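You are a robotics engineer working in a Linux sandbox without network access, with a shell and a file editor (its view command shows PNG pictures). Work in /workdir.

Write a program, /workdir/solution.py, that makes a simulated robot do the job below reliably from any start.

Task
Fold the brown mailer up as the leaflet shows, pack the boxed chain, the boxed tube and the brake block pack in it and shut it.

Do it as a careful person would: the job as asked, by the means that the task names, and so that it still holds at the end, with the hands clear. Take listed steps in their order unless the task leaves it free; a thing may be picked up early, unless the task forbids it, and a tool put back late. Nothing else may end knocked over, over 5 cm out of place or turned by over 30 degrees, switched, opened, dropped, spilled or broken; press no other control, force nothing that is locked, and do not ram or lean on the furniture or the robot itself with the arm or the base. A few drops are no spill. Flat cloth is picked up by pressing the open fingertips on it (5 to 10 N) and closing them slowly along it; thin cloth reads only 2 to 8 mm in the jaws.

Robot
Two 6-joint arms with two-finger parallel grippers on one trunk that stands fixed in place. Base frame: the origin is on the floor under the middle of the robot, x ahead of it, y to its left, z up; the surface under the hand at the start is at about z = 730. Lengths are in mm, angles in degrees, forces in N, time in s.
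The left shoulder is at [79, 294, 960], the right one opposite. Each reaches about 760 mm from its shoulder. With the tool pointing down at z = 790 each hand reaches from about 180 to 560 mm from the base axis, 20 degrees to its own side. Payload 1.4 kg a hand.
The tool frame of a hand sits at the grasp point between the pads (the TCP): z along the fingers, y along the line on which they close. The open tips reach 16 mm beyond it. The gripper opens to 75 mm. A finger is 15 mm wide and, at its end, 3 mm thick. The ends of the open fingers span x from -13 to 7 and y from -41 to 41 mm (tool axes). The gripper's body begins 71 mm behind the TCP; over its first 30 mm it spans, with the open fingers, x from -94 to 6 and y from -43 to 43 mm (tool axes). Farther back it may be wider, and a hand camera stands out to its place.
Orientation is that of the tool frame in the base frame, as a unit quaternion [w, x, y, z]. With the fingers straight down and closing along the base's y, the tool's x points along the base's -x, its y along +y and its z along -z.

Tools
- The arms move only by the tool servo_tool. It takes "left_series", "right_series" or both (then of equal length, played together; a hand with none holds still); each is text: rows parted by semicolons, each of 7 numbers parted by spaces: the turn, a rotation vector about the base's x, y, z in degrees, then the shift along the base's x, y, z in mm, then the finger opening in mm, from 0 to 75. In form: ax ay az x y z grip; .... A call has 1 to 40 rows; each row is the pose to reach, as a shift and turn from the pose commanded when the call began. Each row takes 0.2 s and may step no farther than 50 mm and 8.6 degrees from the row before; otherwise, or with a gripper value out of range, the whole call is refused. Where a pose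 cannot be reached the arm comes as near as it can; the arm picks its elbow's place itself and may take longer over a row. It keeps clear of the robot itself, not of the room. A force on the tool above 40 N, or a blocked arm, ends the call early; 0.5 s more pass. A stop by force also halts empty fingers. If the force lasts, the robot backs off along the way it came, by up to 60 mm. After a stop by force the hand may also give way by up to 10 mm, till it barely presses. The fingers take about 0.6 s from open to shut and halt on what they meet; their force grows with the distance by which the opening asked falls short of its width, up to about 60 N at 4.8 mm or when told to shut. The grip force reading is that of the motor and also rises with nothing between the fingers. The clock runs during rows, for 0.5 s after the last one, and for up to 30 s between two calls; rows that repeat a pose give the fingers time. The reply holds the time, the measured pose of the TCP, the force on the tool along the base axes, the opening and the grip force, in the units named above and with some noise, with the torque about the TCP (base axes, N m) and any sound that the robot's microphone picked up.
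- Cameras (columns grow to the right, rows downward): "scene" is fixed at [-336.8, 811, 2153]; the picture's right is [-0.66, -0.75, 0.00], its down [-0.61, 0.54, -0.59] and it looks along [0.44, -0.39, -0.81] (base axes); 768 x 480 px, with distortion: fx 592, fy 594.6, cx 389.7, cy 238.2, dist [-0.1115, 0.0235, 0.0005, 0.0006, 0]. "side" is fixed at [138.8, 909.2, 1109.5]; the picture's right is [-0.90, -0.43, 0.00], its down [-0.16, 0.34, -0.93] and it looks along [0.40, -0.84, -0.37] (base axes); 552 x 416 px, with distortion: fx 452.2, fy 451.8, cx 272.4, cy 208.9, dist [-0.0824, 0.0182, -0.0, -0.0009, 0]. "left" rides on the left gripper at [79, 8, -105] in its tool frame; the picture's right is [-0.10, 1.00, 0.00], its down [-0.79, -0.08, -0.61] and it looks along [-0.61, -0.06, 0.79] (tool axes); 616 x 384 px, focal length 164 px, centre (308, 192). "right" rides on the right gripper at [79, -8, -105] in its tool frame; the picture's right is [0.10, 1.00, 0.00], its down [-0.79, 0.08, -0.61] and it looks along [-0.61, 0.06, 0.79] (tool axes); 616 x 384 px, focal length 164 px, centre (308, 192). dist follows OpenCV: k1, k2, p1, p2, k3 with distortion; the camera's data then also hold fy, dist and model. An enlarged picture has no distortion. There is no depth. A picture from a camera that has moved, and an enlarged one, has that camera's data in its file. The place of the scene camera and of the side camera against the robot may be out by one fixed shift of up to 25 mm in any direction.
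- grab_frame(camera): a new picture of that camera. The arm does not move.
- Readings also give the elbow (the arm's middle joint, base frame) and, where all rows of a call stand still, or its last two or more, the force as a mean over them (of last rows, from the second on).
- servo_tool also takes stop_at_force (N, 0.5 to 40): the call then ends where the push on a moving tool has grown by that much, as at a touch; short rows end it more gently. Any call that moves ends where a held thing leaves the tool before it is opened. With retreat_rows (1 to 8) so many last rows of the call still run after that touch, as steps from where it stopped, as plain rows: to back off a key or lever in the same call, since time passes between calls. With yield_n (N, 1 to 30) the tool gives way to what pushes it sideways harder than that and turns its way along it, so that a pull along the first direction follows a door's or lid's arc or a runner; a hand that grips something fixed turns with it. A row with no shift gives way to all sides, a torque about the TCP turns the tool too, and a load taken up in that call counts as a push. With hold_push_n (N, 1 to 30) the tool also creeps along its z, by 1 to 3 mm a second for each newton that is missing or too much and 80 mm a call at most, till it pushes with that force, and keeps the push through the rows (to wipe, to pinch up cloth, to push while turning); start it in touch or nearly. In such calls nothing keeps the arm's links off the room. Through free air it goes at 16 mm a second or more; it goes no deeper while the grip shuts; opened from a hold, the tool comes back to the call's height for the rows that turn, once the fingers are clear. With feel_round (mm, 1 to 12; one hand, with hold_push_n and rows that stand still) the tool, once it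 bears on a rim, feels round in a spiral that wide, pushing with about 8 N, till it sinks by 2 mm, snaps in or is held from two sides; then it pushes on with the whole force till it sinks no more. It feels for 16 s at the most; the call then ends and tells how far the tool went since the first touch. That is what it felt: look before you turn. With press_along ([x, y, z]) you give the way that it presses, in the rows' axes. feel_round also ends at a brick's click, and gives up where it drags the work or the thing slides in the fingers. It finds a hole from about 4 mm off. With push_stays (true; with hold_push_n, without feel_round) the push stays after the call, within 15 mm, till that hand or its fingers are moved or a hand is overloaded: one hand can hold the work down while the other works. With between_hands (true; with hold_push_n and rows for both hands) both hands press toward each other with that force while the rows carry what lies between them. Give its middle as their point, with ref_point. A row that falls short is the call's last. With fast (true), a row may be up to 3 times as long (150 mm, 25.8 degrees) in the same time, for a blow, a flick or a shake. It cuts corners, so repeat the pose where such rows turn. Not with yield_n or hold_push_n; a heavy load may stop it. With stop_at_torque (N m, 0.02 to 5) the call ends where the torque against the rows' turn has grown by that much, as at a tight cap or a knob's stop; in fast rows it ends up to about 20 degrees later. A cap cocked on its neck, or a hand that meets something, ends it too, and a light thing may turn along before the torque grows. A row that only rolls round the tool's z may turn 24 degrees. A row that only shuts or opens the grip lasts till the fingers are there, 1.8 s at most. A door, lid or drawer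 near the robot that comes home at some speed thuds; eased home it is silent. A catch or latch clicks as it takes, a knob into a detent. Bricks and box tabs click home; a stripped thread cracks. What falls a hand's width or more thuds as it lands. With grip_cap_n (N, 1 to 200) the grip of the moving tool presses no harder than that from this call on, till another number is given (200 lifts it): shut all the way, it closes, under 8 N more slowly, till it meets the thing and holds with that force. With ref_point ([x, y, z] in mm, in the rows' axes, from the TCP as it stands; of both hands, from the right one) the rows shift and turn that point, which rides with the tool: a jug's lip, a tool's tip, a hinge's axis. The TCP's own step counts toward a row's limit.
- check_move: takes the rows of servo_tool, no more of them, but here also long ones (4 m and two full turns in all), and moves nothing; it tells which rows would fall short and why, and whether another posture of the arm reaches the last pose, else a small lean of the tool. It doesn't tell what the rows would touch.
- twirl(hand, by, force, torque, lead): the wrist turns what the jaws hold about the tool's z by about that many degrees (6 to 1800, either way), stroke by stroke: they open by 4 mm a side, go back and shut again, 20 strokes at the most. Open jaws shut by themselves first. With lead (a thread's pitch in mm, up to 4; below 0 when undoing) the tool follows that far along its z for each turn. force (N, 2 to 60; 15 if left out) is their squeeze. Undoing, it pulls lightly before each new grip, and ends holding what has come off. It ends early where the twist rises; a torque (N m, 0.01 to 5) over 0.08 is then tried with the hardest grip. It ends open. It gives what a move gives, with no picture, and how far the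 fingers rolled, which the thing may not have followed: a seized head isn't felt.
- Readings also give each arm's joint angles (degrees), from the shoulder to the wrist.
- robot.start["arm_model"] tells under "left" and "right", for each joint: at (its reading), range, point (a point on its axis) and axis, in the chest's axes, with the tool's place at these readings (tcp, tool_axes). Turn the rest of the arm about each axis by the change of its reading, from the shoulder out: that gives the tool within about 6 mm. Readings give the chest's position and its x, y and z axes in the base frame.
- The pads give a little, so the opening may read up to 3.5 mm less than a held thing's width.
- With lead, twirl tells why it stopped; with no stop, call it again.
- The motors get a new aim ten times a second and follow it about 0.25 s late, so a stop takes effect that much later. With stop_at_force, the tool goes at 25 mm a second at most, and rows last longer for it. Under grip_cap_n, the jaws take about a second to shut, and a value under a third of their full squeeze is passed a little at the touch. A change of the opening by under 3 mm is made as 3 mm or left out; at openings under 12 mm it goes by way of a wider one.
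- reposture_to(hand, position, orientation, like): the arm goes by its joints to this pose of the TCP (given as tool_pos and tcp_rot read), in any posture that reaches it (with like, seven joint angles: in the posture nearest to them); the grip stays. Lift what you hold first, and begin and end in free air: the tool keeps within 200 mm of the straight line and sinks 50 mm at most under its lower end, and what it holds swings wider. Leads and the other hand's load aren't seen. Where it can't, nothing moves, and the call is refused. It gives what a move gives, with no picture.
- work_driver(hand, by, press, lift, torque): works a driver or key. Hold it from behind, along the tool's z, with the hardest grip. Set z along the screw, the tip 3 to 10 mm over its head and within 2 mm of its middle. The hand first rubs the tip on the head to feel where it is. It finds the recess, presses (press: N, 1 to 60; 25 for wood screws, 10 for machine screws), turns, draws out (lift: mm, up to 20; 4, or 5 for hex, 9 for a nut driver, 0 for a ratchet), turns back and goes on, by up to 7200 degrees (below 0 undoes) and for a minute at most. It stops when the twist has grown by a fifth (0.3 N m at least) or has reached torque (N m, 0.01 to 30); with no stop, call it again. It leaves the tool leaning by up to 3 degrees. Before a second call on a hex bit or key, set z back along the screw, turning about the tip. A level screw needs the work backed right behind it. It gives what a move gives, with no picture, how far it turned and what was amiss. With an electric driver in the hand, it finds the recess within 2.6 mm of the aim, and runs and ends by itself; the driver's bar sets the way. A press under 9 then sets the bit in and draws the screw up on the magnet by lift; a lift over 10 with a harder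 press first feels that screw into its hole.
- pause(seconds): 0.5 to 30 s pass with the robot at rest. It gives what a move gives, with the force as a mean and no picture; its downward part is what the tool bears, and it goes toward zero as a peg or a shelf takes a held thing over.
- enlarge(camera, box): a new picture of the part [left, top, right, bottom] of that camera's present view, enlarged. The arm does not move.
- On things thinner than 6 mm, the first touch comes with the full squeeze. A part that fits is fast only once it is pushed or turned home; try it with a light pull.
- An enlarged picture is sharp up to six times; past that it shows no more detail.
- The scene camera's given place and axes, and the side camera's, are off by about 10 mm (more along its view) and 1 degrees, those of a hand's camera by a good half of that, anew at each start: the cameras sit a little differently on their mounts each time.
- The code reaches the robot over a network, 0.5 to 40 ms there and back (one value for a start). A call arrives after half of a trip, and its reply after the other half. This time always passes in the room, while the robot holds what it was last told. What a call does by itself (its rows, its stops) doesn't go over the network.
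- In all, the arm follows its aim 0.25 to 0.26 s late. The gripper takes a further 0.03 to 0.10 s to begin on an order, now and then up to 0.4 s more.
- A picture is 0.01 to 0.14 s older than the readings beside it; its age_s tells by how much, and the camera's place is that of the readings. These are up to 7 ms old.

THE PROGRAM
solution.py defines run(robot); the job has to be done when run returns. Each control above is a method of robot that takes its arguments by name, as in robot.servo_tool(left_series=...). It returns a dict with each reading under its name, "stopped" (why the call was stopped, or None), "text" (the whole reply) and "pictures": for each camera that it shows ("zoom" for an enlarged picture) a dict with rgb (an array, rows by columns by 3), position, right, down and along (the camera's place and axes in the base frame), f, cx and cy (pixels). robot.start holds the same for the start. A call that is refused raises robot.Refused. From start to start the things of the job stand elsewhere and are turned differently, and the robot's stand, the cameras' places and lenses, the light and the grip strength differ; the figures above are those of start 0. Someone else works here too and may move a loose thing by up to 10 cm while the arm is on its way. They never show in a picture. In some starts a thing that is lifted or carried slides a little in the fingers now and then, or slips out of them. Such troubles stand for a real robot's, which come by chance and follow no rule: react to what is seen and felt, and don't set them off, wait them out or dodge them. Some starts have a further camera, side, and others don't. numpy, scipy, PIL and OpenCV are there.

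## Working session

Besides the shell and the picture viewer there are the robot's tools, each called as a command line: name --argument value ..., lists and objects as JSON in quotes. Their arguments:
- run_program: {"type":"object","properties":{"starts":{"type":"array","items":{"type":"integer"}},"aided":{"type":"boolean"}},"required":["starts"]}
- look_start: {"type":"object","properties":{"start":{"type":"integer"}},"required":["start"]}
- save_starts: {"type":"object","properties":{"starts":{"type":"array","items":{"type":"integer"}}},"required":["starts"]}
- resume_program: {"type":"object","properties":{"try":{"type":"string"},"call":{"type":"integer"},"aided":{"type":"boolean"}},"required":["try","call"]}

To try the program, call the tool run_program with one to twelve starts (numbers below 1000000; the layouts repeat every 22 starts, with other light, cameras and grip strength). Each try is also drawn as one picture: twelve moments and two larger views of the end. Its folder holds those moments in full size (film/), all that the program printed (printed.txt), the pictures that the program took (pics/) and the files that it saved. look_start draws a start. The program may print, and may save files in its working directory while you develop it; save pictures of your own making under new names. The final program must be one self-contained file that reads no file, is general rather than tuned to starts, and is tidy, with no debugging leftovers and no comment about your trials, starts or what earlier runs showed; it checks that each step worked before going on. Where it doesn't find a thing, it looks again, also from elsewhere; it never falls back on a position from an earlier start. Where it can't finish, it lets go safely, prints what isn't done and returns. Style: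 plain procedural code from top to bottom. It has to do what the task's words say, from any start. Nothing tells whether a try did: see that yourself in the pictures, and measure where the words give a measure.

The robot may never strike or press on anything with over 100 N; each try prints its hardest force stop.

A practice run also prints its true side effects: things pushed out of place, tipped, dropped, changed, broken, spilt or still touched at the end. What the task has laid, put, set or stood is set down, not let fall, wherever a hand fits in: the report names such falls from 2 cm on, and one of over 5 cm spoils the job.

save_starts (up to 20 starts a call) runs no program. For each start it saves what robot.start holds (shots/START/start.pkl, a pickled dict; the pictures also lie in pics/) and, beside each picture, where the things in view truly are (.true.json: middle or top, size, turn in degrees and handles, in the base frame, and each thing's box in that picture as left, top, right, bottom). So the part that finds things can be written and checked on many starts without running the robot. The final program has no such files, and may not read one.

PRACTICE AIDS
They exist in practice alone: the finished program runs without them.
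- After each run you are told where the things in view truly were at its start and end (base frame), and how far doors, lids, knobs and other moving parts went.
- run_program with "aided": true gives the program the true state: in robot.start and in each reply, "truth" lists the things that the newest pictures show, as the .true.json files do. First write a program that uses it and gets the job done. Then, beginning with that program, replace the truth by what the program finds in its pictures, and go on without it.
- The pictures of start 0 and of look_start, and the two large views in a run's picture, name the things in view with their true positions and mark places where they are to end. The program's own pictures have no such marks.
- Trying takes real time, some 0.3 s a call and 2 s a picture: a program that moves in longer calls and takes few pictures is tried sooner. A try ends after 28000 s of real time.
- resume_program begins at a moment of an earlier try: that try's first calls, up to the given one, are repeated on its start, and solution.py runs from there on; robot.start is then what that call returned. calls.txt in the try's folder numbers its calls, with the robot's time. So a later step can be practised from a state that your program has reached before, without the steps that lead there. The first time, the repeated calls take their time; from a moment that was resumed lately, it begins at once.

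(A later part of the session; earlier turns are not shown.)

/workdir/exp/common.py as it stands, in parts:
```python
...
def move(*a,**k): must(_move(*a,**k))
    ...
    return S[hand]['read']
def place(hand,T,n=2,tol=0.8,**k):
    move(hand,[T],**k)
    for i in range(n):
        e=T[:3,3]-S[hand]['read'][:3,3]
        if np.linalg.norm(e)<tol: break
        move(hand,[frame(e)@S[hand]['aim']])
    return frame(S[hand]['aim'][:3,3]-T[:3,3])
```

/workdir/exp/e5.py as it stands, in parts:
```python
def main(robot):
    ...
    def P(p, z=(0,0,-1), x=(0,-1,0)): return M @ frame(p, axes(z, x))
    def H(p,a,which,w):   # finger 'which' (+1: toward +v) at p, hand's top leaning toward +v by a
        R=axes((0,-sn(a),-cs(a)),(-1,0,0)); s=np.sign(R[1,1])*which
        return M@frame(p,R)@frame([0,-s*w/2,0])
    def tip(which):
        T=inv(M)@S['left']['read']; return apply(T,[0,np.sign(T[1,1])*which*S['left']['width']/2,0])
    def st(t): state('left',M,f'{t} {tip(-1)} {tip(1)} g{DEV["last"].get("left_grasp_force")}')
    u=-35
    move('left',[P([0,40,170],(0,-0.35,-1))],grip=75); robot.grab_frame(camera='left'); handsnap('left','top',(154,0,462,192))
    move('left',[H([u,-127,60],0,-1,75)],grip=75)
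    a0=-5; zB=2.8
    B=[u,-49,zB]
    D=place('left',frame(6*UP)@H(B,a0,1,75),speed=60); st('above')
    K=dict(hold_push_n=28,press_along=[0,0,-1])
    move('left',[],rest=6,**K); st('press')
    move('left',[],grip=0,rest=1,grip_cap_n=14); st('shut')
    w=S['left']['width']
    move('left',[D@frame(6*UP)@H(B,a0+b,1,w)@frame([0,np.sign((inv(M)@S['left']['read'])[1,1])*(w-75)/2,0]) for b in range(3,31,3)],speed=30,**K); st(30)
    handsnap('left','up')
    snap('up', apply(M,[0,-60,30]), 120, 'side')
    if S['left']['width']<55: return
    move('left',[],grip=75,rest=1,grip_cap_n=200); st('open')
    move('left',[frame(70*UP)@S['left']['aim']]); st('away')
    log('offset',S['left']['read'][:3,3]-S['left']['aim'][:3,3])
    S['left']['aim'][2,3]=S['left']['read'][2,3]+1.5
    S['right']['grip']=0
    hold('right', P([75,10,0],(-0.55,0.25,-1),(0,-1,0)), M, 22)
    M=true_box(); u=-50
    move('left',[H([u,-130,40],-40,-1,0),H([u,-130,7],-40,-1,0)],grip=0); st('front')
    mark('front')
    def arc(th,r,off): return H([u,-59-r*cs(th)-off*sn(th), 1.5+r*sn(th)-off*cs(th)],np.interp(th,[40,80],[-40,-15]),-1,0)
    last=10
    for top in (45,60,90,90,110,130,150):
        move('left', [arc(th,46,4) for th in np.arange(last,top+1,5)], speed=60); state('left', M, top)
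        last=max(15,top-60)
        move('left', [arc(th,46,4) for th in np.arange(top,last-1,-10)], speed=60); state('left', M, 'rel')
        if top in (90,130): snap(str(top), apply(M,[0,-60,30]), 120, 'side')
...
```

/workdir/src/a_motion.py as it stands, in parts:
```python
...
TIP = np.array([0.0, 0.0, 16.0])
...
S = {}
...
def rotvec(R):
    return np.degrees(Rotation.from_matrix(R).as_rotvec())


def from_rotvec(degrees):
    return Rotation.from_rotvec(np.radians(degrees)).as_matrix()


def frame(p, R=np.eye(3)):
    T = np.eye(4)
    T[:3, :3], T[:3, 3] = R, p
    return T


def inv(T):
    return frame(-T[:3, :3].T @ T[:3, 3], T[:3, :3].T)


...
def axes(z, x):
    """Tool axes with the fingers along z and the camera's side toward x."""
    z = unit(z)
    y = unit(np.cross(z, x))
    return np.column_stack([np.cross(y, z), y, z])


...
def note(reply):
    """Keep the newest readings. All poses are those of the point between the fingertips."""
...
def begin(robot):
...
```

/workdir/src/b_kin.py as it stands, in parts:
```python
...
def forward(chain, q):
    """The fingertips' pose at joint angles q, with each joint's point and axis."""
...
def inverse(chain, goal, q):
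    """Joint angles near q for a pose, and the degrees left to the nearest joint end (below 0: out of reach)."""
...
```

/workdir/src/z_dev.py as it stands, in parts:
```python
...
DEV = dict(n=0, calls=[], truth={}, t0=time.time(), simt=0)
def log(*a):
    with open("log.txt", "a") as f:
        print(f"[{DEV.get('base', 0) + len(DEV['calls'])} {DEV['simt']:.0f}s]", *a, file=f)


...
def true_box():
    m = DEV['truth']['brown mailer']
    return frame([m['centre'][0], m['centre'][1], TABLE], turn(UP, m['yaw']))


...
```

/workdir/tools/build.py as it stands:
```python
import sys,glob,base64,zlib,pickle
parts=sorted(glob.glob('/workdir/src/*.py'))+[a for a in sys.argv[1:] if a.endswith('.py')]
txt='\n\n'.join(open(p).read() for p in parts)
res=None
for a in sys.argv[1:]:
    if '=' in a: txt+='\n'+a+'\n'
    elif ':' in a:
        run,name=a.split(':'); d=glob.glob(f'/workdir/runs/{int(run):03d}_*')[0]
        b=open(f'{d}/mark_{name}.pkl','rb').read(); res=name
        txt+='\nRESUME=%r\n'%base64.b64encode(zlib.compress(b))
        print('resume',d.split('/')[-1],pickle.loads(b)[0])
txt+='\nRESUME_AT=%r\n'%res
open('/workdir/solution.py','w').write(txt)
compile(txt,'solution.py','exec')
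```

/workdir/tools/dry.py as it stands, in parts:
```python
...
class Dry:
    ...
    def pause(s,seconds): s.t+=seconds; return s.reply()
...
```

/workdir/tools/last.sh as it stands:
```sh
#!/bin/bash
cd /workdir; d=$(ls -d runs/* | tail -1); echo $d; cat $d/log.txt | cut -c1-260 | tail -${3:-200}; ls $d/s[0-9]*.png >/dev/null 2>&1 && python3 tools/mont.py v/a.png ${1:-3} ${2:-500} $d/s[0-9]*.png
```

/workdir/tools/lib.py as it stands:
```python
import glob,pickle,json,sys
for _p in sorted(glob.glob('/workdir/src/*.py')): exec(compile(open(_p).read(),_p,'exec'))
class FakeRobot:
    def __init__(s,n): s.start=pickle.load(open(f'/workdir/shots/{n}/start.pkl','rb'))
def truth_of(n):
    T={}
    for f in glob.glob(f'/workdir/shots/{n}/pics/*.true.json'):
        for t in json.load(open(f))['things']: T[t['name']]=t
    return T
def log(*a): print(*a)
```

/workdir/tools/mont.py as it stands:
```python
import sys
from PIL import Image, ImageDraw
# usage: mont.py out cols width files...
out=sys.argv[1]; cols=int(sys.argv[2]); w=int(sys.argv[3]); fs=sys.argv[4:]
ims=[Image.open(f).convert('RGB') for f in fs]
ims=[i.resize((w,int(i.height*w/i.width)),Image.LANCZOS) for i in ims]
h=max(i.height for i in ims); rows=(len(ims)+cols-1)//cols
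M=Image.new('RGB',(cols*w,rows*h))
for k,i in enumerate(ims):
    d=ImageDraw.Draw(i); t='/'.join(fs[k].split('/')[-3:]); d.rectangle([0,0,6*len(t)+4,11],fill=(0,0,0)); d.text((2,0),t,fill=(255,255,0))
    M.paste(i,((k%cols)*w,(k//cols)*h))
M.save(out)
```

```bash
cd /workdir; sed -i 's/P(\[0,40,170\],(0,-0.35,-1))/P([0,50,150],(0,0.1,-1))/; s/-130,40\],-40/-130,40],-30/; s/-130,7\],-40/-130,7],-32/; s/\[-40,-15\]/[-35,-15]/' exp/e5.py;python3 tools/build.py exp/common.py exp/e5.py;  python3 tools/dry.py 16
```

```text
[0 0s] !!! MARGIN {'left': (7, 0, array([38., 15., 83., 81., 90., 36.]))} | [5 7s] above [ -35.  -123.7    2.3] [-35.  -49.    8.8] g0 l
[22 24s] !!! MARGIN {'left': (4, 8, array([ 22.,  22., 166., -40.,  93., -85.]))} | [23 26s] front [ -50.  -130.     5.5] [ -50.  -130.     5.5]
[23 26s] !!! MARGIN {'left': (5, 0, array([ 22.,  24., 165., -42.,  93., -85.]))} | [24 29s] 45 l aim [-50.  -94.4  31.2] read [-50.  -94.4  29.
[24 29s] !!! MARGIN {'left': (7, 3, array([ 22.,  25., 163., -43.,  93., -85.]))} | [25 30s] rel l aim [ -50.  -104.5    9.5] read [ -50.  -104.
[25 30s] !!! MARGIN {'left': (7, 0, array([ 22.,  25., 163., -43.,  93., -85.]))} | [26 33s] 60 l aim [-50.  -85.5  39.3] read [-50.  -85.5  37.
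[26 33s] !!! MARGIN {'left': (7, 4, array([ 22.,  24., 163., -41.,  93., -85.]))} | [27 34s] rel l aim [ -50.  -103.6   13.5] read [ -50.  -103.
[27 34s] !!! MARGIN {'left': (7, 0, array([ 22.,  25., 163., -43.,  93., -85.]))} | [28 38s] 90 l aim [-50.  -63.   47.5] read [-50. -63.  46.] 
[28 38s] !!! MARGIN {'left': (8, 6, array([ 22.,  21., 162., -38.,  93., -85.]))} | [29 40s] rel l aim [ -50.  -100.8   21. ] read [ -50.  -100.
[30 40s] !!! MARGIN {'left': (8, 0, array([ 22.,  21., 162., -38.,  93., -85.]))} | [31 43s] 90 l aim [-50.  -63.   47.5] read [-50. -63.  46.] 
[31 43s] !!! MARGIN {'left': (8, 6, array([ 22.,  21., 162., -38.,  93., -85.]))} | [32 45s] rel l aim [ -50.  -100.8   21. ] read [ -50.  -100.
[33 45s] !!! MARGIN {'left': (8, 0, array([ 22.,  21., 162., -38.,  93., -85.]))} | [34 49s] 110 l aim [-50.  -47.   46.1] read [-50.  -47.   44
[42 72s] real time 1.6536836624145508
```

run_program --starts '[16]' --aided true

```text
start 16: the program ran to its end; ended at 19 s after 12 calls; force stops 0; side effects: spares mailer front is still touched; picture: runs/022_start16/film.png
truly, at the start (base frame, mm): brown mailer middle [445.0, 162.0, 731.0], turned -106.0 degrees; boxed chain middle [477.0, -334.0, 749.0], turned -146.0 degrees; brown mailer inside top [449.0, 161.0, 733.0], turned -106.0 degrees; boxed tube middle [521.0, -403.0, 755.0], turned -149.0 degrees; brake block pack middle [436.0, -270.0, 748.0], turned -147.0 degrees; bicycle spares board middle [478.0, -335.0, 734.0], turned -147.0 degrees; brown mailer right front ear middle [327.0, 70.0, 731.0], turned to -0.0 degrees (shut 90.0, open 0.0); brown mailer front wall middle [360.0, 187.0, 731.0], turned to 0.0 degrees (shut 90.0, open 0.0); brown mailer right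 inner wall middle [391.0, -26.0, 731.0], turned to 0.0 degrees (shut 90.0, open 0.0); brown mailer right outer wall middle [410.0, 38.0, 731.0], turned to -0.0 degrees (shut 90.0, open 0.0); brown mailer right wall top middle [400.0, 6.0, 731.0], turned to 0.0 degrees (shut 90.0, open 0.0); brown mailer right back ear middle [497.0, 21.0, 731.0], turned to 0.0 degrees (shut 90.0, open 0.0); brown mailer left front ear middle [394.0, 303.0, 731.0], turned to -0.0 degrees (shut 90.0, open 0.0); brown mailer back wall middle [532.0, 137.0, 731.0], turned to -0.0 degrees (shut 90.0, open 0.0); brown mailer left outer wall middle [481.0, 286.0, 731.0], turned to -0.0 degrees (shut 90.0, open 0.0); brown mailer right lid wing middle [587.0, 8.0, 731.0], turned to 0.0 degrees (shut 90.0, open 0.0)
truly, at the end (base frame, mm): brown mailer middle [441.0, 165.0, 732.0], turned -106.0 degrees; boxed chain middle [477.0, -334.0, 749.0], turned -146.0 degrees; brown mailer inside top [445.0, 164.0, 733.0], turned -106.0 degrees; boxed tube middle [521.0, -403.0, 755.0], turned -149.0 degrees; brake block pack middle [436.0, -270.0, 748.0], turned -147.0 degrees; brown mailer front wall middle [356.0, 190.0, 731.0], turned to 0.0 degrees (shut 90.0, open 0.0); brown mailer left front ear middle [390.0, 306.0, 732.0], turned to 0.1 degrees (shut 90.0, open 0.0); brown mailer left outer wall middle [477.0, 289.0, 732.0], turned to 0.0 degrees (shut 90.0, open 0.0); brown mailer left wall top middle [486.0, 322.0, 732.0], turned to -0.0 degrees (shut 90.0, open 0.0); brown mailer back wall middle [528.0, 140.0, 732.0], turned to -0.0 degrees (shut 90.0, open 0.0); brown mailer right front ear middle [323.0, 73.0, 732.0], turned to 0.0 degrees (shut 90.0, open 0.0); brown mailer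 left inner wall middle [495.0, 354.0, 732.0], turned to -0.0 degrees (shut 90.0, open 0.0); brown mailer left back ear middle [560.0, 257.0, 732.0], turned to 0.0 degrees (shut 90.0, open 0.0); brown mailer right outer wall middle [406.0, 41.0, 732.0], turned to 0.0 degrees (shut 90.0, open 0.0); brown mailer right wall top middle [397.0, 8.0, 732.0], turned to 0.0 degrees (shut 90.0, open 0.0); brown mailer right back ear middle [493.0, 24.0, 732.0], turned to 0.0 degrees (shut 90.0, open 0.0)
truly, parts that move: brown mailer right front ear turns from 90 (shut) to 0 (open) degrees: -0 at the start, -0 to -0 on the way, 0 at the end; brown mailer front wall turns from 90 (shut) to 0 (open) degrees: 0 at the start, -0.3 to 0 on the way, 0 at the end; brown mailer right inner wall turns from 90 (shut) to 0 (open) degrees: 0 at the start, 0 to 0 on the way, 0 at the end; brown mailer right outer wall turns from 90 (shut) to 0 (open) degrees: -0 at the start, -0 to -0 on the way, 0 at the end; brown mailer right wall top turns from 90 (shut) to 0 (open) degrees: 0 at the start, 0 to 0 on the way, 0 at the end; brown mailer right back ear turns from 90 (shut) to 0 (open) degrees: 0 at the start, 0 to 0 on the way, 0 at the end; brown mailer left front ear turns from 90 (shut) to 0 (open) degrees: -0 at the start, -0 to 0.1 on the way, 0.1 at the end; brown mailer back wall turns from 90 (shut) to 0 (open) degrees: -0 at the start, -0 to -0 on the way, -0 at the end
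```

```bash
cd /workdir; tools/last.sh 3 600
```

```text
runs/022_start16
[7 8s] above [ -34.4 -121.5    2.2] [-34.7 -46.8   8.3] g0.0 l aim [-37.  -83.8   5.3] read [-34.6 -84.2   5.3] F [ 1.2  2.6 -0.8] w 75.0 M445,162,731,-106,t0 
[8 10s] press [ -35.7 -125.8   -3.7] [-36. -51.   1.] g0.1 l aim [-37.  -83.8   5.3] read [-35.8 -88.4  -1.4] F [ 6.5 -0.5 30.5] w 74.9 M445,162,732,-106,t0 
[9 16s] shut [ -37.2 -118.7   -2.3] [-37.7 -75.4  -0.7] g9.1 l aim [-37.  -83.8   5.3] read [-37.5 -97.1  -1.5] F [ 6.4 -4.9 31.4] w 43.3 M446,162,732,-106,t0 
[10 19s] 30 [-37.7 -83.6  -2.4] [-37.7 -83.6  -2.4] g26.8 l aim [-37.  -80.4  24.4] read [-37.7 -83.6  -2.4] F [ 2.7  3.5 16.1] w 0.0 M441,165,732,-106,t0 
[12 19s] real time 25.227176666259766
```

```bash
cd /workdir; ls runs/022_start16/pics; python3 tools/mont.py v/a.png 1 1232 runs/022_start16/pics/002_left.png runs/022_start16/s00_top.png
```

```text
000_left.json
000_left.png
000_right.json
000_right.png
000_scene.json
000_scene.png
000_side.json
000_side.png
002_left.json
002_left.png
003_zoom.json
003_zoom.png
013_zoom.json
013_zoom.png
014_zoom.json
014_zoom.png
```

View /workdir/v/a.png

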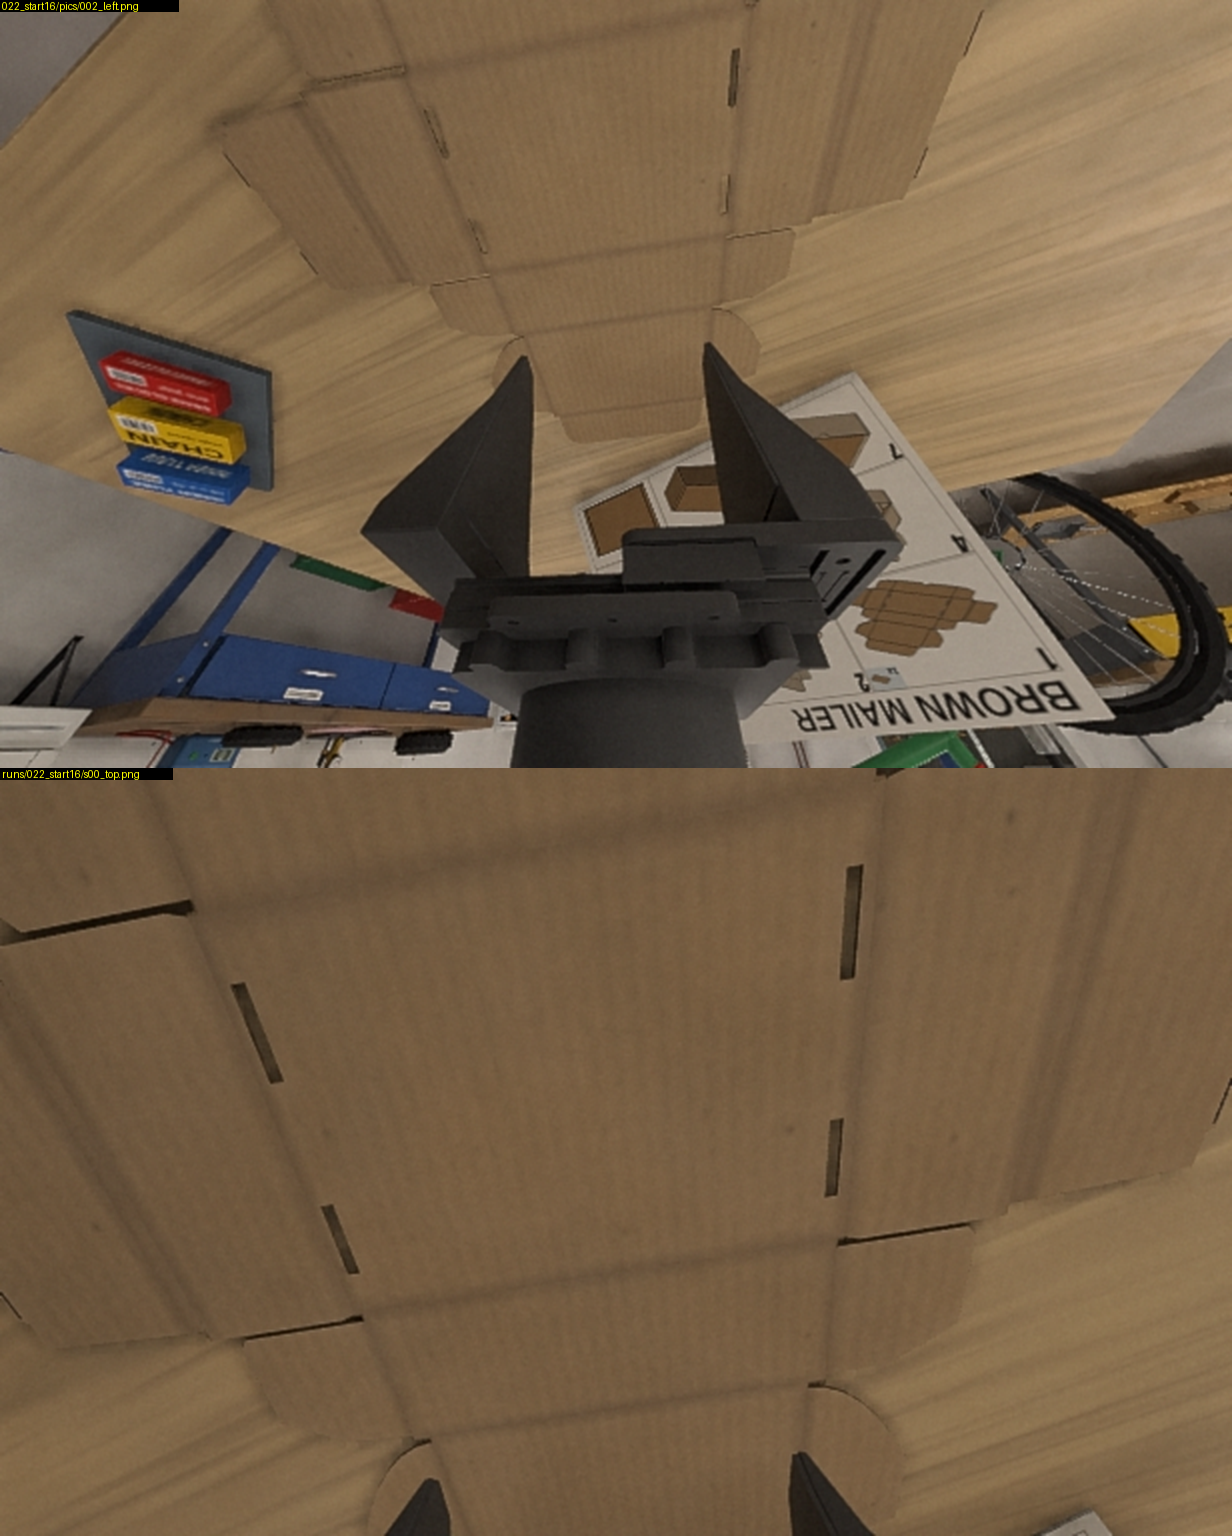

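```bash
cd /workdir; cat > exp/e7.py <<'EOF'
def main(robot):
    begin(robot)
    M = true_box()
    def P(p, z=(0,0,-1), x=(-1,0,0)): return M @ frame(p, axes(z, x))
    def st(t):
        a=S['left']; q,_=inverse(a['chain'],a['aim'],a['joints']); q2,_=inverse(a['chain'],a['read'],a['joints'])
        log(t,'err',a['read'][:3,3]-a['aim'][:3,3],'rot',rotvec(a['read'][:3,:3]@a['aim'][:3,:3].T),'dq*10',(q2-q)*10,'F',a['force'])
    move('left',[P([-35,-90,60])]); st('first')
    for tgt,z in (([-35,-90,15],(0,0.1,-1)),([-35,-60,15],(0,0.1,-1)),([-35,-90,15],(0,0.1,-1)),([-35,-90,40],(0,-0.2,-1)),([5,-90,40],(0.3,0,-1))):
        move('left',[P(tgt,z)],speed=60); st(tgt)
        for r in (1,1,5):
            move('left',[],rest=r); st(f'  rest{r}')
        note(robot.pause(seconds=2)); st('  pause')
    for i in range(4):
        move('left',[frame([1.5,0,0])@S['left']['aim']]); st('+x')
    for i in range(4):
        move('left',[frame([-1.5,0,0])@S['left']['aim']]); st('-x')
    for i in range(4):
        move('left',[frame([0,0,-1.5])@S['left']['aim']]); st('-z')
    for i in range(4):
        move('left',[frame([0,0,1.5])@S['left']['aim']]); st('+z')
EOF
python3 tools/build.py exp/common.py exp/e7.py
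```

```text
(no output)
```

run_program --starts '[16]' --aided true

```text
start 16: the program ran to its end; ended at 48 s after 42 calls; force stops 0; side effects: none; picture: runs/023_start16/film.png
truly, at the start (base frame, mm): brown mailer middle [445.0, 162.0, 731.0], turned -106.0 degrees; boxed chain middle [477.0, -334.0, 749.0], turned -146.0 degrees; brown mailer inside top [449.0, 161.0, 733.0], turned -106.0 degrees; boxed tube middle [521.0, -403.0, 755.0], turned -149.0 degrees; brake block pack middle [436.0, -270.0, 748.0], turned -147.0 degrees; bicycle spares board middle [478.0, -335.0, 734.0], turned -147.0 degrees; brown mailer right front ear middle [327.0, 70.0, 731.0], turned to -0.0 degrees (shut 90.0, open 0.0); brown mailer front wall middle [360.0, 187.0, 731.0], turned to 0.0 degrees (shut 90.0, open 0.0); brown mailer right inner wall middle [391.0, -26.0, 731.0], turned to 0.0 degrees (shut 90.0, open 0.0); brown mailer right outer wall middle [410.0, 38.0, 731.0], turned to -0.0 degrees (shut 90.0, open 0.0); brown mailer right wall top middle [400.0, 6.0, 731.0], turned to 0.0 degrees (shut 90.0, open 0.0); brown mailer right back ear middle [497.0, 21.0, 731.0], turned to 0.0 degrees (shut 90.0, open 0.0); brown mailer left front ear middle [394.0, 303.0, 731.0], turned to -0.0 degrees (shut 90.0, open 0.0); brown mailer back wall middle [532.0, 137.0, 731.0], turned to -0.0 degrees (shut 90.0, open 0.0); brown mailer left outer wall middle [481.0, 286.0, 731.0], turned to -0.0 degrees (shut 90.0, open 0.0); brown mailer right lid wing middle [587.0, 8.0, 731.0], turned to 0.0 degrees (shut 90.0, open 0.0)
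truly, at the end (base frame, mm): brown mailer middle [445.0, 162.0, 731.0], turned -106.0 degrees; boxed chain middle [477.0, -334.0, 749.0], turned -146.0 degrees; brown mailer inside top [449.0, 161.0, 733.0], turned -106.0 degrees; boxed tube middle [521.0, -403.0, 755.0], turned -149.0 degrees; brake block pack middle [436.0, -270.0, 748.0], turned -147.0 degrees; brown mailer front wall middle [360.0, 187.0, 731.0], turned to 0.0 degrees (shut 90.0, open 0.0); brown mailer left front ear middle [394.0, 303.0, 731.0], turned to -0.0 degrees (shut 90.0, open 0.0); brown mailer right front ear middle [327.0, 70.0, 731.0], turned to -0.0 degrees (shut 90.0, open 0.0); brown mailer left outer wall middle [481.0, 286.0, 731.0], turned to -0.0 degrees (shut 90.0, open 0.0); brown mailer right outer wall middle [410.0, 38.0, 731.0], turned to -0.0 degrees (shut 90.0, open 0.0); brown mailer back wall middle [532.0, 137.0, 731.0], turned to -0.0 degrees (shut 90.0, open 0.0); brown mailer left wall top middle [491.0, 319.0, 731.0], turned to 0.0 degrees (shut 90.0, open 0.0); brown mailer right wall top middle [400.0, 6.0, 731.0], turned to 0.0 degrees (shut 90.0, open 0.0); brown mailer left inner wall middle [500.0, 351.0, 731.0], turned to 0.0 degrees (shut 90.0, open 0.0); brown mailer left back ear middle [564.0, 254.0, 731.0], turned to 0.0 degrees (shut 90.0, open 0.0); brown mailer right back ear middle [497.0, 21.0, 731.0], turned to 0.0 degrees (shut 90.0, open 0.0)
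truly, parts that move: brown mailer right front ear turns from 90 (shut) to 0 (open) degrees: -0 at the start, -0 to -0 on the way, -0 at the end; brown mailer front wall turns from 90 (shut) to 0 (open) degrees: 0 at the start, 0 to 0 on the way, 0 at the end; brown mailer right inner wall turns from 90 (shut) to 0 (open) degrees: 0 at the start, 0 to 0 on the way, 0 at the end; brown mailer right outer wall turns from 90 (shut) to 0 (open) degrees: -0 at the start, -0 to -0 on the way, -0 at the end; brown mailer right wall top turns from 90 (shut) to 0 (open) degrees: 0 at the start, 0 to 0 on the way, 0 at the end; brown mailer right back ear turns from 90 (shut) to 0 (open) degrees: 0 at the start, 0 to 0 on the way, 0 at the end; brown mailer left front ear turns from 90 (shut) to 0 (open) degrees: -0 at the start, -0 to -0 on the way, -0 at the end; brown mailer back wall turns from 90 (shut) to 0 (open) degrees: -0 at the start, -0 to -0 on the way, -0 at the end
```

```bash
cd /workdir; tools/last.sh 3 600
```

```text
runs/023_start16
[1 3s] first err [-4.5  0.7  1.5] rot [0.2 0.7 2.4] dq*10 [ 0.8 -1.  -2.7 11.  -1.2 24.4] F [-1.3 -0.3  2.7]
[2 5s] [-35, -90, 15] err [-2.2 -0.3  1.3] rot [-0.2  0.8  0.2] dq*10 [-1.1 -1.7 -3.9 12.4 -5.3  1.4] F [1.3 0.6 1.9]
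[3 5s]   rest1 err [-0.9 -0.6  1. ] rot [-0.3  0.4  0.2] dq*10 [-0.8 -1.8 -1.8  5.7 -4.   1.6] F [1.3 0.4 1.6]
[4 6s]   rest1 err [-0.9 -0.6  1. ] rot [-0.3  0.4  0.2] dq*10 [-0.8 -1.8 -1.8  5.7 -4.   1.6] F [1.6 0.2 1.5]
[5 8s]   rest5 err [-0.9 -0.6  1. ] rot [-0.3  0.4  0.2] dq*10 [-0.8 -1.8 -1.8  5.7 -4.   1.6] F [ 0.3 -0.5  1.7]
[6 10s]   pause err [-0.9 -0.6  1. ] rot [-0.3  0.4  0.2] dq*10 [-0.8 -1.8 -1.8  5.7 -4.   1.6] F [1.3 0.7 0.3]
[7 11s] [-35, -60, 15] err [ 1.7 -1.6  0.7] rot [-0.7 -0.5  0.6] dq*10 [-0.8 -2.2  1.2 -6.2 -4.   5.5] F [-3.8  0.6  2.3]
[8 12s]   rest1 err [ 0.4 -1.   0.4] rot [-0.6 -0.3  0.6] dq*10 [-0.9 -2.2  2.  -4.4 -3.8  5.5] F [-5.5  1.6  2.5]
[9 13s]   rest1 err [ 0.8 -1.3  0.8] rot [-0.6 -0.3  0.5] dq*10 [-0.7 -2.2  0.7 -3.  -3.8  5. ] F [-4.4  1.2  2.1]
[10 14s]   rest5 err [ 0.7 -1.3  0.8] rot [-0.6 -0.3  0.5] dq*10 [-0.6 -2.3  0.9 -3.1 -3.8  5. ] F [-5.2  1.3  1.4]
[11 17s]   pause err [ 0.7 -1.3  0.8] rot [-0.6 -0.3  0.5] dq*10 [-0.6 -2.3  0.9 -3.1 -3.8  5. ] F [-4.7  0.9  1.9]
[12 18s] [-35, -90, 15] err [-3.5  1.  -2.2] rot [-0.   1.1  0.2] dq*10 [-1.9  4.6 -2.4  8.1 -4.6  0.5] F [ 4.5 -0.5 -2.8]
[13 18s]   rest1 err [-1.9  0.5 -2.1] rot [-0.2  0.7  0.1] dq*10 [-2.   4.3 -1.8  3.6 -4.4 -0.5] F [ 4.5 -1.7 -3.9]
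[14 19s]   rest1 err [-1.9  0.5 -2.1] rot [-0.2  0.7  0.1] dq*10 [-2.   4.3 -1.8  3.6 -4.4 -0.5] F [ 5.9 -1.4 -4. ]
[15 21s]   rest5 err [-1.9  0.5 -2.1] rot [-0.2  0.7  0.1] dq*10 [-2.   4.3 -1.8  3.6 -4.4 -0.5] F [ 4.6 -1.4 -3.1]
[16 23s]   pause err [-1.9  0.5 -2.1] rot [-0.2  0.7  0.1] dq*10 [-2.   4.3 -1.8  3.6 -4.4 -0.5] F [ 5.1 -1.1 -2.7]
[17 24s] [-35, -90, 40] err [ 9.8 -2.2 -0.8] rot [-0.4 -2.5  0.2] dq*10 [  0.2  -2.4   1.7 -23.9   5.4   3.5] F [-4.4  1.5  1.1]
[18 25s]   rest1 err [2.  0.7 0.8] rot [ 0.2 -0.6  0.2] dq*10 [-0.2 -1.8  0.6 -3.6  4.   2.7] F [-6.3  1.6  1.3]
[19 26s]   rest1 err [2.  0.7 0.8] rot [ 0.2 -0.6  0.2] dq*10 [-0.2 -1.8  0.6 -3.6  4.   2.7] F [-5.3  1.7  1.9]
[20 27s]   rest5 err [2.  0.7 0.8] rot [ 0.2 -0.6  0.2] dq*10 [-0.2 -1.8  0.6 -3.6  4.   2.7] F [-5.6  1.3  1.2]
[21 30s]   pause err [2.  0.7 0.8] rot [ 0.2 -0.6  0.2] dq*10 [-0.2 -1.8  0.6 -3.6  4.   2.7] F [-5.7  1.7  2.1]
[22 31s] [5, -90, 40] err [-3.7  5.6 -0.8] rot [1.7 0.9 0.5] dq*10 [ 0.5  2.8 -2.4 12.9 13.2  5.2] F [ 4.2 -2.1 -3.3]
[23 32s]   rest1 err [-1.4  2.2 -0.9] rot [0.8 0.4 0.3] dq*10 [ 1.   2.3 -1.4  4.2  6.7  4.3] F [ 2.9 -2.2 -2.3]
[24 32s]   rest1 err [-1.4  2.2 -0.9] rot [0.8 0.4 0.3] dq*10 [ 1.   2.3 -1.4  4.2  6.7  4.3] F [ 3.  -1.1 -2.4]
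[25 34s]   rest5 err [-1.4  2.2 -0.9] rot [0.8 0.4 0.3] dq*10 [ 1.   2.3 -1.4  4.2  6.7  4.3] F [ 2.3 -0.4 -2.4]
[26 36s]   pause err [-1.4  2.2 -0.9] rot [0.8 0.4 0.3] dq*10 [ 1.   2.3 -1.4  4.2  6.7  4.3] F [ 2.5 -0.8 -2.4]
[27 37s] +x err [-1.1  1.8 -0.3] rot [0.6 0.2 0.3] dq*10 [ 0.7  0.5 -0.3  3.2  5.3  3.3] F [-2.3  0.8 -0.7]
[28 38s] +x err [-0.7  1.5  0.4] rot [0.6 0.1 0.3] dq*10 [ 1.1 -0.9 -0.1  2.7  5.7  4. ] F [-2.9  0.5 -0.1]
[29 39s] +x err [-0.5  1.6  0.1] rot [ 0.6 -0.1  0.3] dq*10 [ 1.  -1.5  1.7 -0.2  6.   4.1] F [-5.1  1.3  1.8]
[30 39s] +x err [0.4 1.3 0.5] rot [ 0.5 -0.3  0.3] dq*10 [ 0.8 -2.3  1.9 -2.1  5.7  4.3] F [-5.8  0.6  1.3]
[31 40s] -x err [1.8 1.1 0.4] rot [ 0.5 -0.3  0.2] dq*10 [ 0.4  0.2 -1.8 -0.5  5.7  2.2] F [-2.8  0.5  1.1]
[32 41s] -x err [1.7 0.9 0.2] rot [ 0.5 -0.2  0.2] dq*10 [ 0.6  1.5 -3.4  1.3  5.4  2.2] F [ 2.7 -1.2 -0.6]
[33 41s] -x err [ 0.5  1.4 -0.6] rot [0.6 0.  0.1] dq*10 [ 0.6  2.6 -2.6  2.1  5.7  1.8] F [ 5.2 -1.6 -2.4]
[34 42s] -x err [-0.8  2.7 -1.1] rot [0.8 0.4 0.1] dq*10 [-0.7  3.8 -3.1  5.9  5.6 -0.2] F [ 5.4 -1.2 -3.4]
[35 43s] -z err [-2.2  2.3 -0.8] rot [0.8 0.4 0.1] dq*10 [0.8 1.3 0.  4.9 5.6 1.4] F [ 4.8 -0.9 -2.3]
[36 44s] -z err [-1.3  2.1  0.5] rot [ 0.6  0.2 -0.1] dq*10 [ 0.5 -1.2  0.   5.1  5.4 -0.2] F [ 2.6 -1.   0.1]
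[37 44s] -z err [-0.2  1.9  1.8] rot [0.6 0.  0. ] dq*10 [ 0.1 -2.5 -1.8  6.7  5.6  0.4] F [1.3 0.6 2.7]
[38 45s] -z err [0.2 1.8 1.2] rot [0.6 0.  0. ] dq*10 [ 0.  -0.9 -2.6  5.8  5.6  0.3] F [-1.1  0.5  3.2]
[39 46s] +z err [-0.7  1.9 -0.7] rot [0.7 0.1 0. ] dq*10 [ 0.9  1.2 -0.2  2.   6.2  1.1] F [-2.  -0.3 -2.1]
[40 46s] +z err [-0.2  1.8 -1.7] rot [0.6 0.  0. ] dq*10 [ 0.3  2.9  0.2 -0.8  5.6  0.5] F [-0.4  0.3 -3.2]
[41 47s] +z err [ 0.4  1.4 -1.8] rot [ 0.6 -0.1 -0. ] dq*10 [ 0.9  2.9  0.6 -2.9  6.   0.7] F [ 2.9  0.  -3.2]
[42 48s] +z err [ 0.5  1.7 -2.1] rot [ 0.6 -0.1  0.1] dq*10 [ 0.3  3.4  0.7 -3.5  6.   1.7] F [ 1.2 -0.2 -3.8]
[42 48s] real time 35.404491901397705
```

```bash
cd /workdir; cat > tools/t4.py <<'EOF'
exec(open('tools/lib.py').read())
r=FakeRobot(16); begin(r)
C=pickle.load(open('runs/023_start16/calls.pkl','rb'))
a=S['left']; D=[];Tq=[]
for n,kw,rep in C:
    if n=='servo_tool':
        row=np.array(list(map(float,kw['left_series'].split(';')[-1].split())))
        t=a['aim']@frame(-TIP); a['aim']=frame(t[:3,3]+row[3:6],from_rotvec(row[:3])@t[:3,:3])@frame(TIP)
    note(rep)
    q,_=inverse(a['chain'],a['aim'],a['joints']); q2,_=inverse(a['chain'],a['read'],a['joints'])
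    T,P,A=forward(a['chain'],q2); tcp=np.array(rep['left_tool_pos'])
    tau=np.cross(A,tcp-P)@a['force']/1000+A@rep['left_torque']
    D.append(np.radians(q2-q));Tq.append(tau)
D=np.array(D);Tq=np.array(Tq)
idx=[i for i in range(len(D)) if i not in (0,1,6,11,16,21)]
for j in range(6):
    p=np.polyfit(D[idx,j],Tq[idx,j],1); print(j+1,p.round(2).tolist(),np.std(Tq[idx,j]-np.polyval(p,D[idx,j])).round(3),Tq[idx,j].min().round(2),Tq[idx,j].max().round(2))
EOF
python3 tools/t4.py
```

```text
1 [8.17, -0.03] 0.176 -0.33 0.4
2 [18.86, 0.14] 0.461 -0.91 0.99
3 [424.11, 0.61] 0.857 -1.86 2.28
4 [-98.69, 0.32] 0.687 -1.35 1.54
5 [6.53, 0.0] 0.108 -0.25 0.28
6 [39.89, -0.13] 0.145 -0.25 0.32
```

```bash
cd /workdir; python3 - <<'EOF'
s=open('exp/common.py').read()
s=s[:s.index('def place')]+'''def place(hand,T,n=1,**k):
    move(hand,[T],rest=3,**k)
    for i in range(n):
        move(hand,[T@inv(S[hand]['read'])@S[hand]['aim']],rest=1)
    return S[hand]['aim']@inv(T)
'''
open('exp/common.py','w').write(s)
EOF
sed -i 's/B=\[u,-49,zB\]/B=[u,-53,zB]/; /0,50,150/d' exp/e5.py;python3 tools/build.py exp/common.py exp/e5.py
```

```text
(no output)
```

run_program --starts '[16]' --aided true

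```text
start 16: the program ran to its end; ended at 16 s after 8 calls; force stops 0; side effects: spares mailer is still touched; spares mailer front is still touched; picture: runs/024_start16/film.png
truly, at the start (base frame, mm): brown mailer middle [445.0, 162.0, 731.0], turned -106.0 degrees; boxed chain middle [477.0, -334.0, 749.0], turned -146.0 degrees; brown mailer inside top [449.0, 161.0, 733.0], turned -106.0 degrees; boxed tube middle [521.0, -403.0, 755.0], turned -149.0 degrees; brake block pack middle [436.0, -270.0, 748.0], turned -147.0 degrees; bicycle spares board middle [478.0, -335.0, 734.0], turned -147.0 degrees; brown mailer right front ear middle [327.0, 70.0, 731.0], turned to -0.0 degrees (shut 90.0, open 0.0); brown mailer front wall middle [360.0, 187.0, 731.0], turned to 0.0 degrees (shut 90.0, open 0.0); brown mailer right inner wall middle [391.0, -26.0, 731.0], turned to 0.0 degrees (shut 90.0, open 0.0); brown mailer right outer wall middle [410.0, 38.0, 731.0], turned to -0.0 degrees (shut 90.0, open 0.0); brown mailer right wall top middle [400.0, 6.0, 731.0], turned to 0.0 degrees (shut 90.0, open 0.0); brown mailer right back ear middle [497.0, 21.0, 731.0], turned to 0.0 degrees (shut 90.0, open 0.0); brown mailer left front ear middle [394.0, 303.0, 731.0], turned to -0.0 degrees (shut 90.0, open 0.0); brown mailer back wall middle [532.0, 137.0, 731.0], turned to -0.0 degrees (shut 90.0, open 0.0); brown mailer left outer wall middle [481.0, 286.0, 731.0], turned to -0.0 degrees (shut 90.0, open 0.0); brown mailer right lid wing middle [587.0, 8.0, 731.0], turned to 0.0 degrees (shut 90.0, open 0.0)
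truly, at the end (base frame, mm): brown mailer middle [441.0, 165.0, 731.0], turned -106.0 degrees; boxed chain middle [477.0, -334.0, 749.0], turned -146.0 degrees; brown mailer inside top [445.0, 164.0, 733.0], turned -106.0 degrees; boxed tube middle [521.0, -403.0, 755.0], turned -149.0 degrees; brake block pack middle [436.0, -270.0, 748.0], turned -147.0 degrees; brown mailer front wall middle [356.0, 189.0, 732.0], turned to 0.2 degrees (shut 90.0, open 0.0); brown mailer left front ear middle [390.0, 305.0, 732.0], turned to 0.0 degrees (shut 90.0, open 0.0); brown mailer left outer wall middle [477.0, 289.0, 732.0], turned to 0.0 degrees (shut 90.0, open 0.0); brown mailer left wall top middle [486.0, 321.0, 732.0], turned to 0.0 degrees (shut 90.0, open 0.0); brown mailer back wall middle [528.0, 140.0, 732.0], turned to -0.0 degrees (shut 90.0, open 0.0); brown mailer right front ear middle [323.0, 72.0, 732.0], turned to 0.0 degrees (shut 90.0, open 0.0); brown mailer left inner wall middle [495.0, 353.0, 732.0], turned to 0.0 degrees (shut 90.0, open 0.0); brown mailer left back ear middle [560.0, 257.0, 732.0], turned to 0.0 degrees (shut 90.0, open 0.0); brown mailer right outer wall middle [406.0, 41.0, 732.0], turned to 0.0 degrees (shut 90.0, open 0.0); brown mailer right wall top middle [397.0, 8.0, 732.0], turned to -0.0 degrees (shut 90.0, open 0.0); brown mailer right back ear middle [493.0, 24.0, 732.0], turned to 0.0 degrees (shut 90.0, open 0.0)
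truly, parts that move: brown mailer right front ear turns from 90 (shut) to 0 (open) degrees: -0 at the start, -0 to -0 on the way, 0 at the end; brown mailer front wall turns from 90 (shut) to 0 (open) degrees: 0 at the start, 0 to 0.2 on the way, 0.2 at the end; brown mailer right inner wall turns from 90 (shut) to 0 (open) degrees: 0 at the start, 0 to 0 on the way, 0 at the end; brown mailer right outer wall turns from 90 (shut) to 0 (open) degrees: -0 at the start, -0 to -0 on the way, 0 at the end; brown mailer right wall top turns from 90 (shut) to 0 (open) degrees: 0 at the start, 0 to 0 on the way, -0 at the end; brown mailer right back ear turns from 90 (shut) to 0 (open) degrees: 0 at the start, 0 to 0 on the way, 0 at the end; brown mailer left front ear turns from 90 (shut) to 0 (open) degrees: -0 at the start, -0 to -0 on the way, 0 at the end; brown mailer back wall turns from 90 (shut) to 0 (open) degrees: -0 at the start, -0 to -0 on the way, -0 at the end
```

```bash
cd /workdir; tools/last.sh 3 600
```

```text
runs/024_start16
[3 6s] above [ -35.  -128.1    1.6] [-35.3 -53.4   7.9] g0.1 l aim [-36.2 -88.5   3.9] read [-35.2 -90.7   4.8] F [-1.5 -4.6  2.8] w 75.0 M445,162,731,-106,t0 
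[4 8s] press [ -37.5 -131.7   -6.5] [-38.  -56.9  -1.5] g0.1 l aim [-36.2 -88.5   3.9] read [-37.8 -94.3  -4. ] F [ 6.5 -1.7 31.4] w 75.0 M445,162,731,-106,t0 
[5 13s] shut [ -37.6 -126.6   -5.5] [-38.1 -58.8  -0.6] g9.2 l aim [-36.2 -88.5   3.9] read [-37.8 -92.7  -3.1] F [ 7.8 -5.  29.8] w 68.0 M444,163,731,-106,t0 
[6 16s] 30 [ -37.6 -104.6   15.4] [-38.3 -65.3  -3. ] g0.1 l aim [-36.1 -85.2  23. ] read [-38.  -84.9   6.2] F [ 5.1  2.6 19.4] w 43.3 M442,164,731,-106,t0 
[8 16s] real time 21.278578996658325
```

```bash
cd /workdir; python3 - <<'EOF'
s=open('exp/e5.py').read()
s=s.replace("""    w=S['left']['width']
""","""    w=S['left']['width']
    move('left',[],grip=w-3.5,rest=1,grip_cap_n=200); st('squeeze')
""").replace("range(3,31,3)","[1,2,3,4,5,7,*range(9,31,3)]").replace("""grasp_force")}')""","""grasp_force")} T{(np.array(DEV["last"].get("left_torque",[0,0,0]))@M[:3,:3]*1000)[0]:.0f}')""")
open('exp/e5.py','w').write(s)
EOF
python3 tools/build.py exp/common.py exp/e5.py
```

```text
(no output)
```

run_program --starts '[16]' --aided true

```text
start 16: the program ran to its end; ended at 79 s after 37 calls; force stops 0; side effects: spares mailer is still touched; picture: runs/025_start16/film.png
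truly, at the start (base frame, mm): brown mailer middle [445.0, 162.0, 731.0], turned -106.0 degrees; boxed chain middle [477.0, -334.0, 749.0], turned -146.0 degrees; brown mailer inside top [449.0, 161.0, 733.0], turned -106.0 degrees; boxed tube middle [521.0, -403.0, 755.0], turned -149.0 degrees; brake block pack middle [436.0, -270.0, 748.0], turned -147.0 degrees; bicycle spares board middle [478.0, -335.0, 734.0], turned -147.0 degrees; brown mailer right front ear middle [327.0, 70.0, 731.0], turned to -0.0 degrees (shut 90.0, open 0.0); brown mailer front wall middle [360.0, 187.0, 731.0], turned to 0.0 degrees (shut 90.0, open 0.0); brown mailer right inner wall middle [391.0, -26.0, 731.0], turned to 0.0 degrees (shut 90.0, open 0.0); brown mailer right outer wall middle [410.0, 38.0, 731.0], turned to -0.0 degrees (shut 90.0, open 0.0); brown mailer right wall top middle [400.0, 6.0, 731.0], turned to 0.0 degrees (shut 90.0, open 0.0); brown mailer right back ear middle [497.0, 21.0, 731.0], turned to 0.0 degrees (shut 90.0, open 0.0); brown mailer left front ear middle [394.0, 303.0, 731.0], turned to -0.0 degrees (shut 90.0, open 0.0); brown mailer back wall middle [532.0, 137.0, 731.0], turned to -0.0 degrees (shut 90.0, open 0.0); brown mailer left outer wall middle [481.0, 286.0, 731.0], turned to -0.0 degrees (shut 90.0, open 0.0); brown mailer right lid wing middle [587.0, 8.0, 731.0], turned to 0.0 degrees (shut 90.0, open 0.0)
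truly, at the end (base frame, mm): brown mailer middle [449.0, 162.0, 731.0], turned -109.0 degrees; boxed chain middle [477.0, -334.0, 749.0], turned -146.0 degrees; brown mailer inside top [453.0, 160.0, 733.0], turned -109.0 degrees; boxed tube middle [521.0, -403.0, 755.0], turned -149.0 degrees; brake block pack middle [436.0, -270.0, 748.0], turned -147.0 degrees; brown mailer right outer wall middle [407.0, 40.0, 732.0], turned to 0.0 degrees (shut 90.0, open 0.0); brown mailer right wall top middle [397.0, 7.0, 732.0], turned to -0.0 degrees (shut 90.0, open 0.0); brown mailer front wall middle [364.0, 190.0, 732.0], turned to 0.0 degrees (shut 90.0, open 0.0); brown mailer right back ear middle [494.0, 19.0, 732.0], turned to 0.0 degrees (shut 90.0, open 0.0); brown mailer left front ear middle [404.0, 305.0, 732.0], turned to 0.0 degrees (shut 90.0, open 0.0); brown mailer right front ear middle [326.0, 75.0, 732.0], turned to 0.0 degrees (shut 90.0, open 0.0); brown mailer right inner wall middle [386.0, -24.0, 732.0], turned to -0.0 degrees (shut 90.0, open 0.0); brown mailer back wall middle [534.0, 133.0, 731.0], turned to 0.0 degrees (shut 90.0, open 0.0); brown mailer left outer wall middle [490.0, 284.0, 732.0], turned to 0.1 degrees (shut 90.0, open 0.0); brown mailer left wall top middle [501.0, 316.0, 732.0], turned to -0.0 degrees (shut 90.0, open 0.0); brown mailer right lid wing middle [583.0, 1.0, 732.0], turned to 0.0 degrees (shut 90.0, open 0.0)
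truly, parts that move: brown mailer right front ear turns from 90 (shut) to 0 (open) degrees: -0 at the start, -0 to -0 on the way, 0 at the end; brown mailer front wall turns from 90 (shut) to 0 (open) degrees: 0 at the start, 0 to 0.1 on the way, 0 at the end; brown mailer right inner wall turns from 90 (shut) to 0 (open) degrees: 0 at the start, 0 to 0 on the way, -0 at the end; brown mailer right outer wall turns from 90 (shut) to 0 (open) degrees: -0 at the start, -0 to -0 on the way, 0 at the end; brown mailer right wall top turns from 90 (shut) to 0 (open) degrees: 0 at the start, 0 to 0 on the way, -0 at the end; brown mailer right back ear turns from 90 (shut) to 0 (open) degrees: 0 at the start, 0 to 0 on the way, 0 at the end; brown mailer left front ear turns from 90 (shut) to 0 (open) degrees: -0 at the start, -0 to -0 on the way, 0 at the end; brown mailer back wall turns from 90 (shut) to 0 (open) degrees: -0 at the start, -0 to -0 on the way, 0 at the end
```

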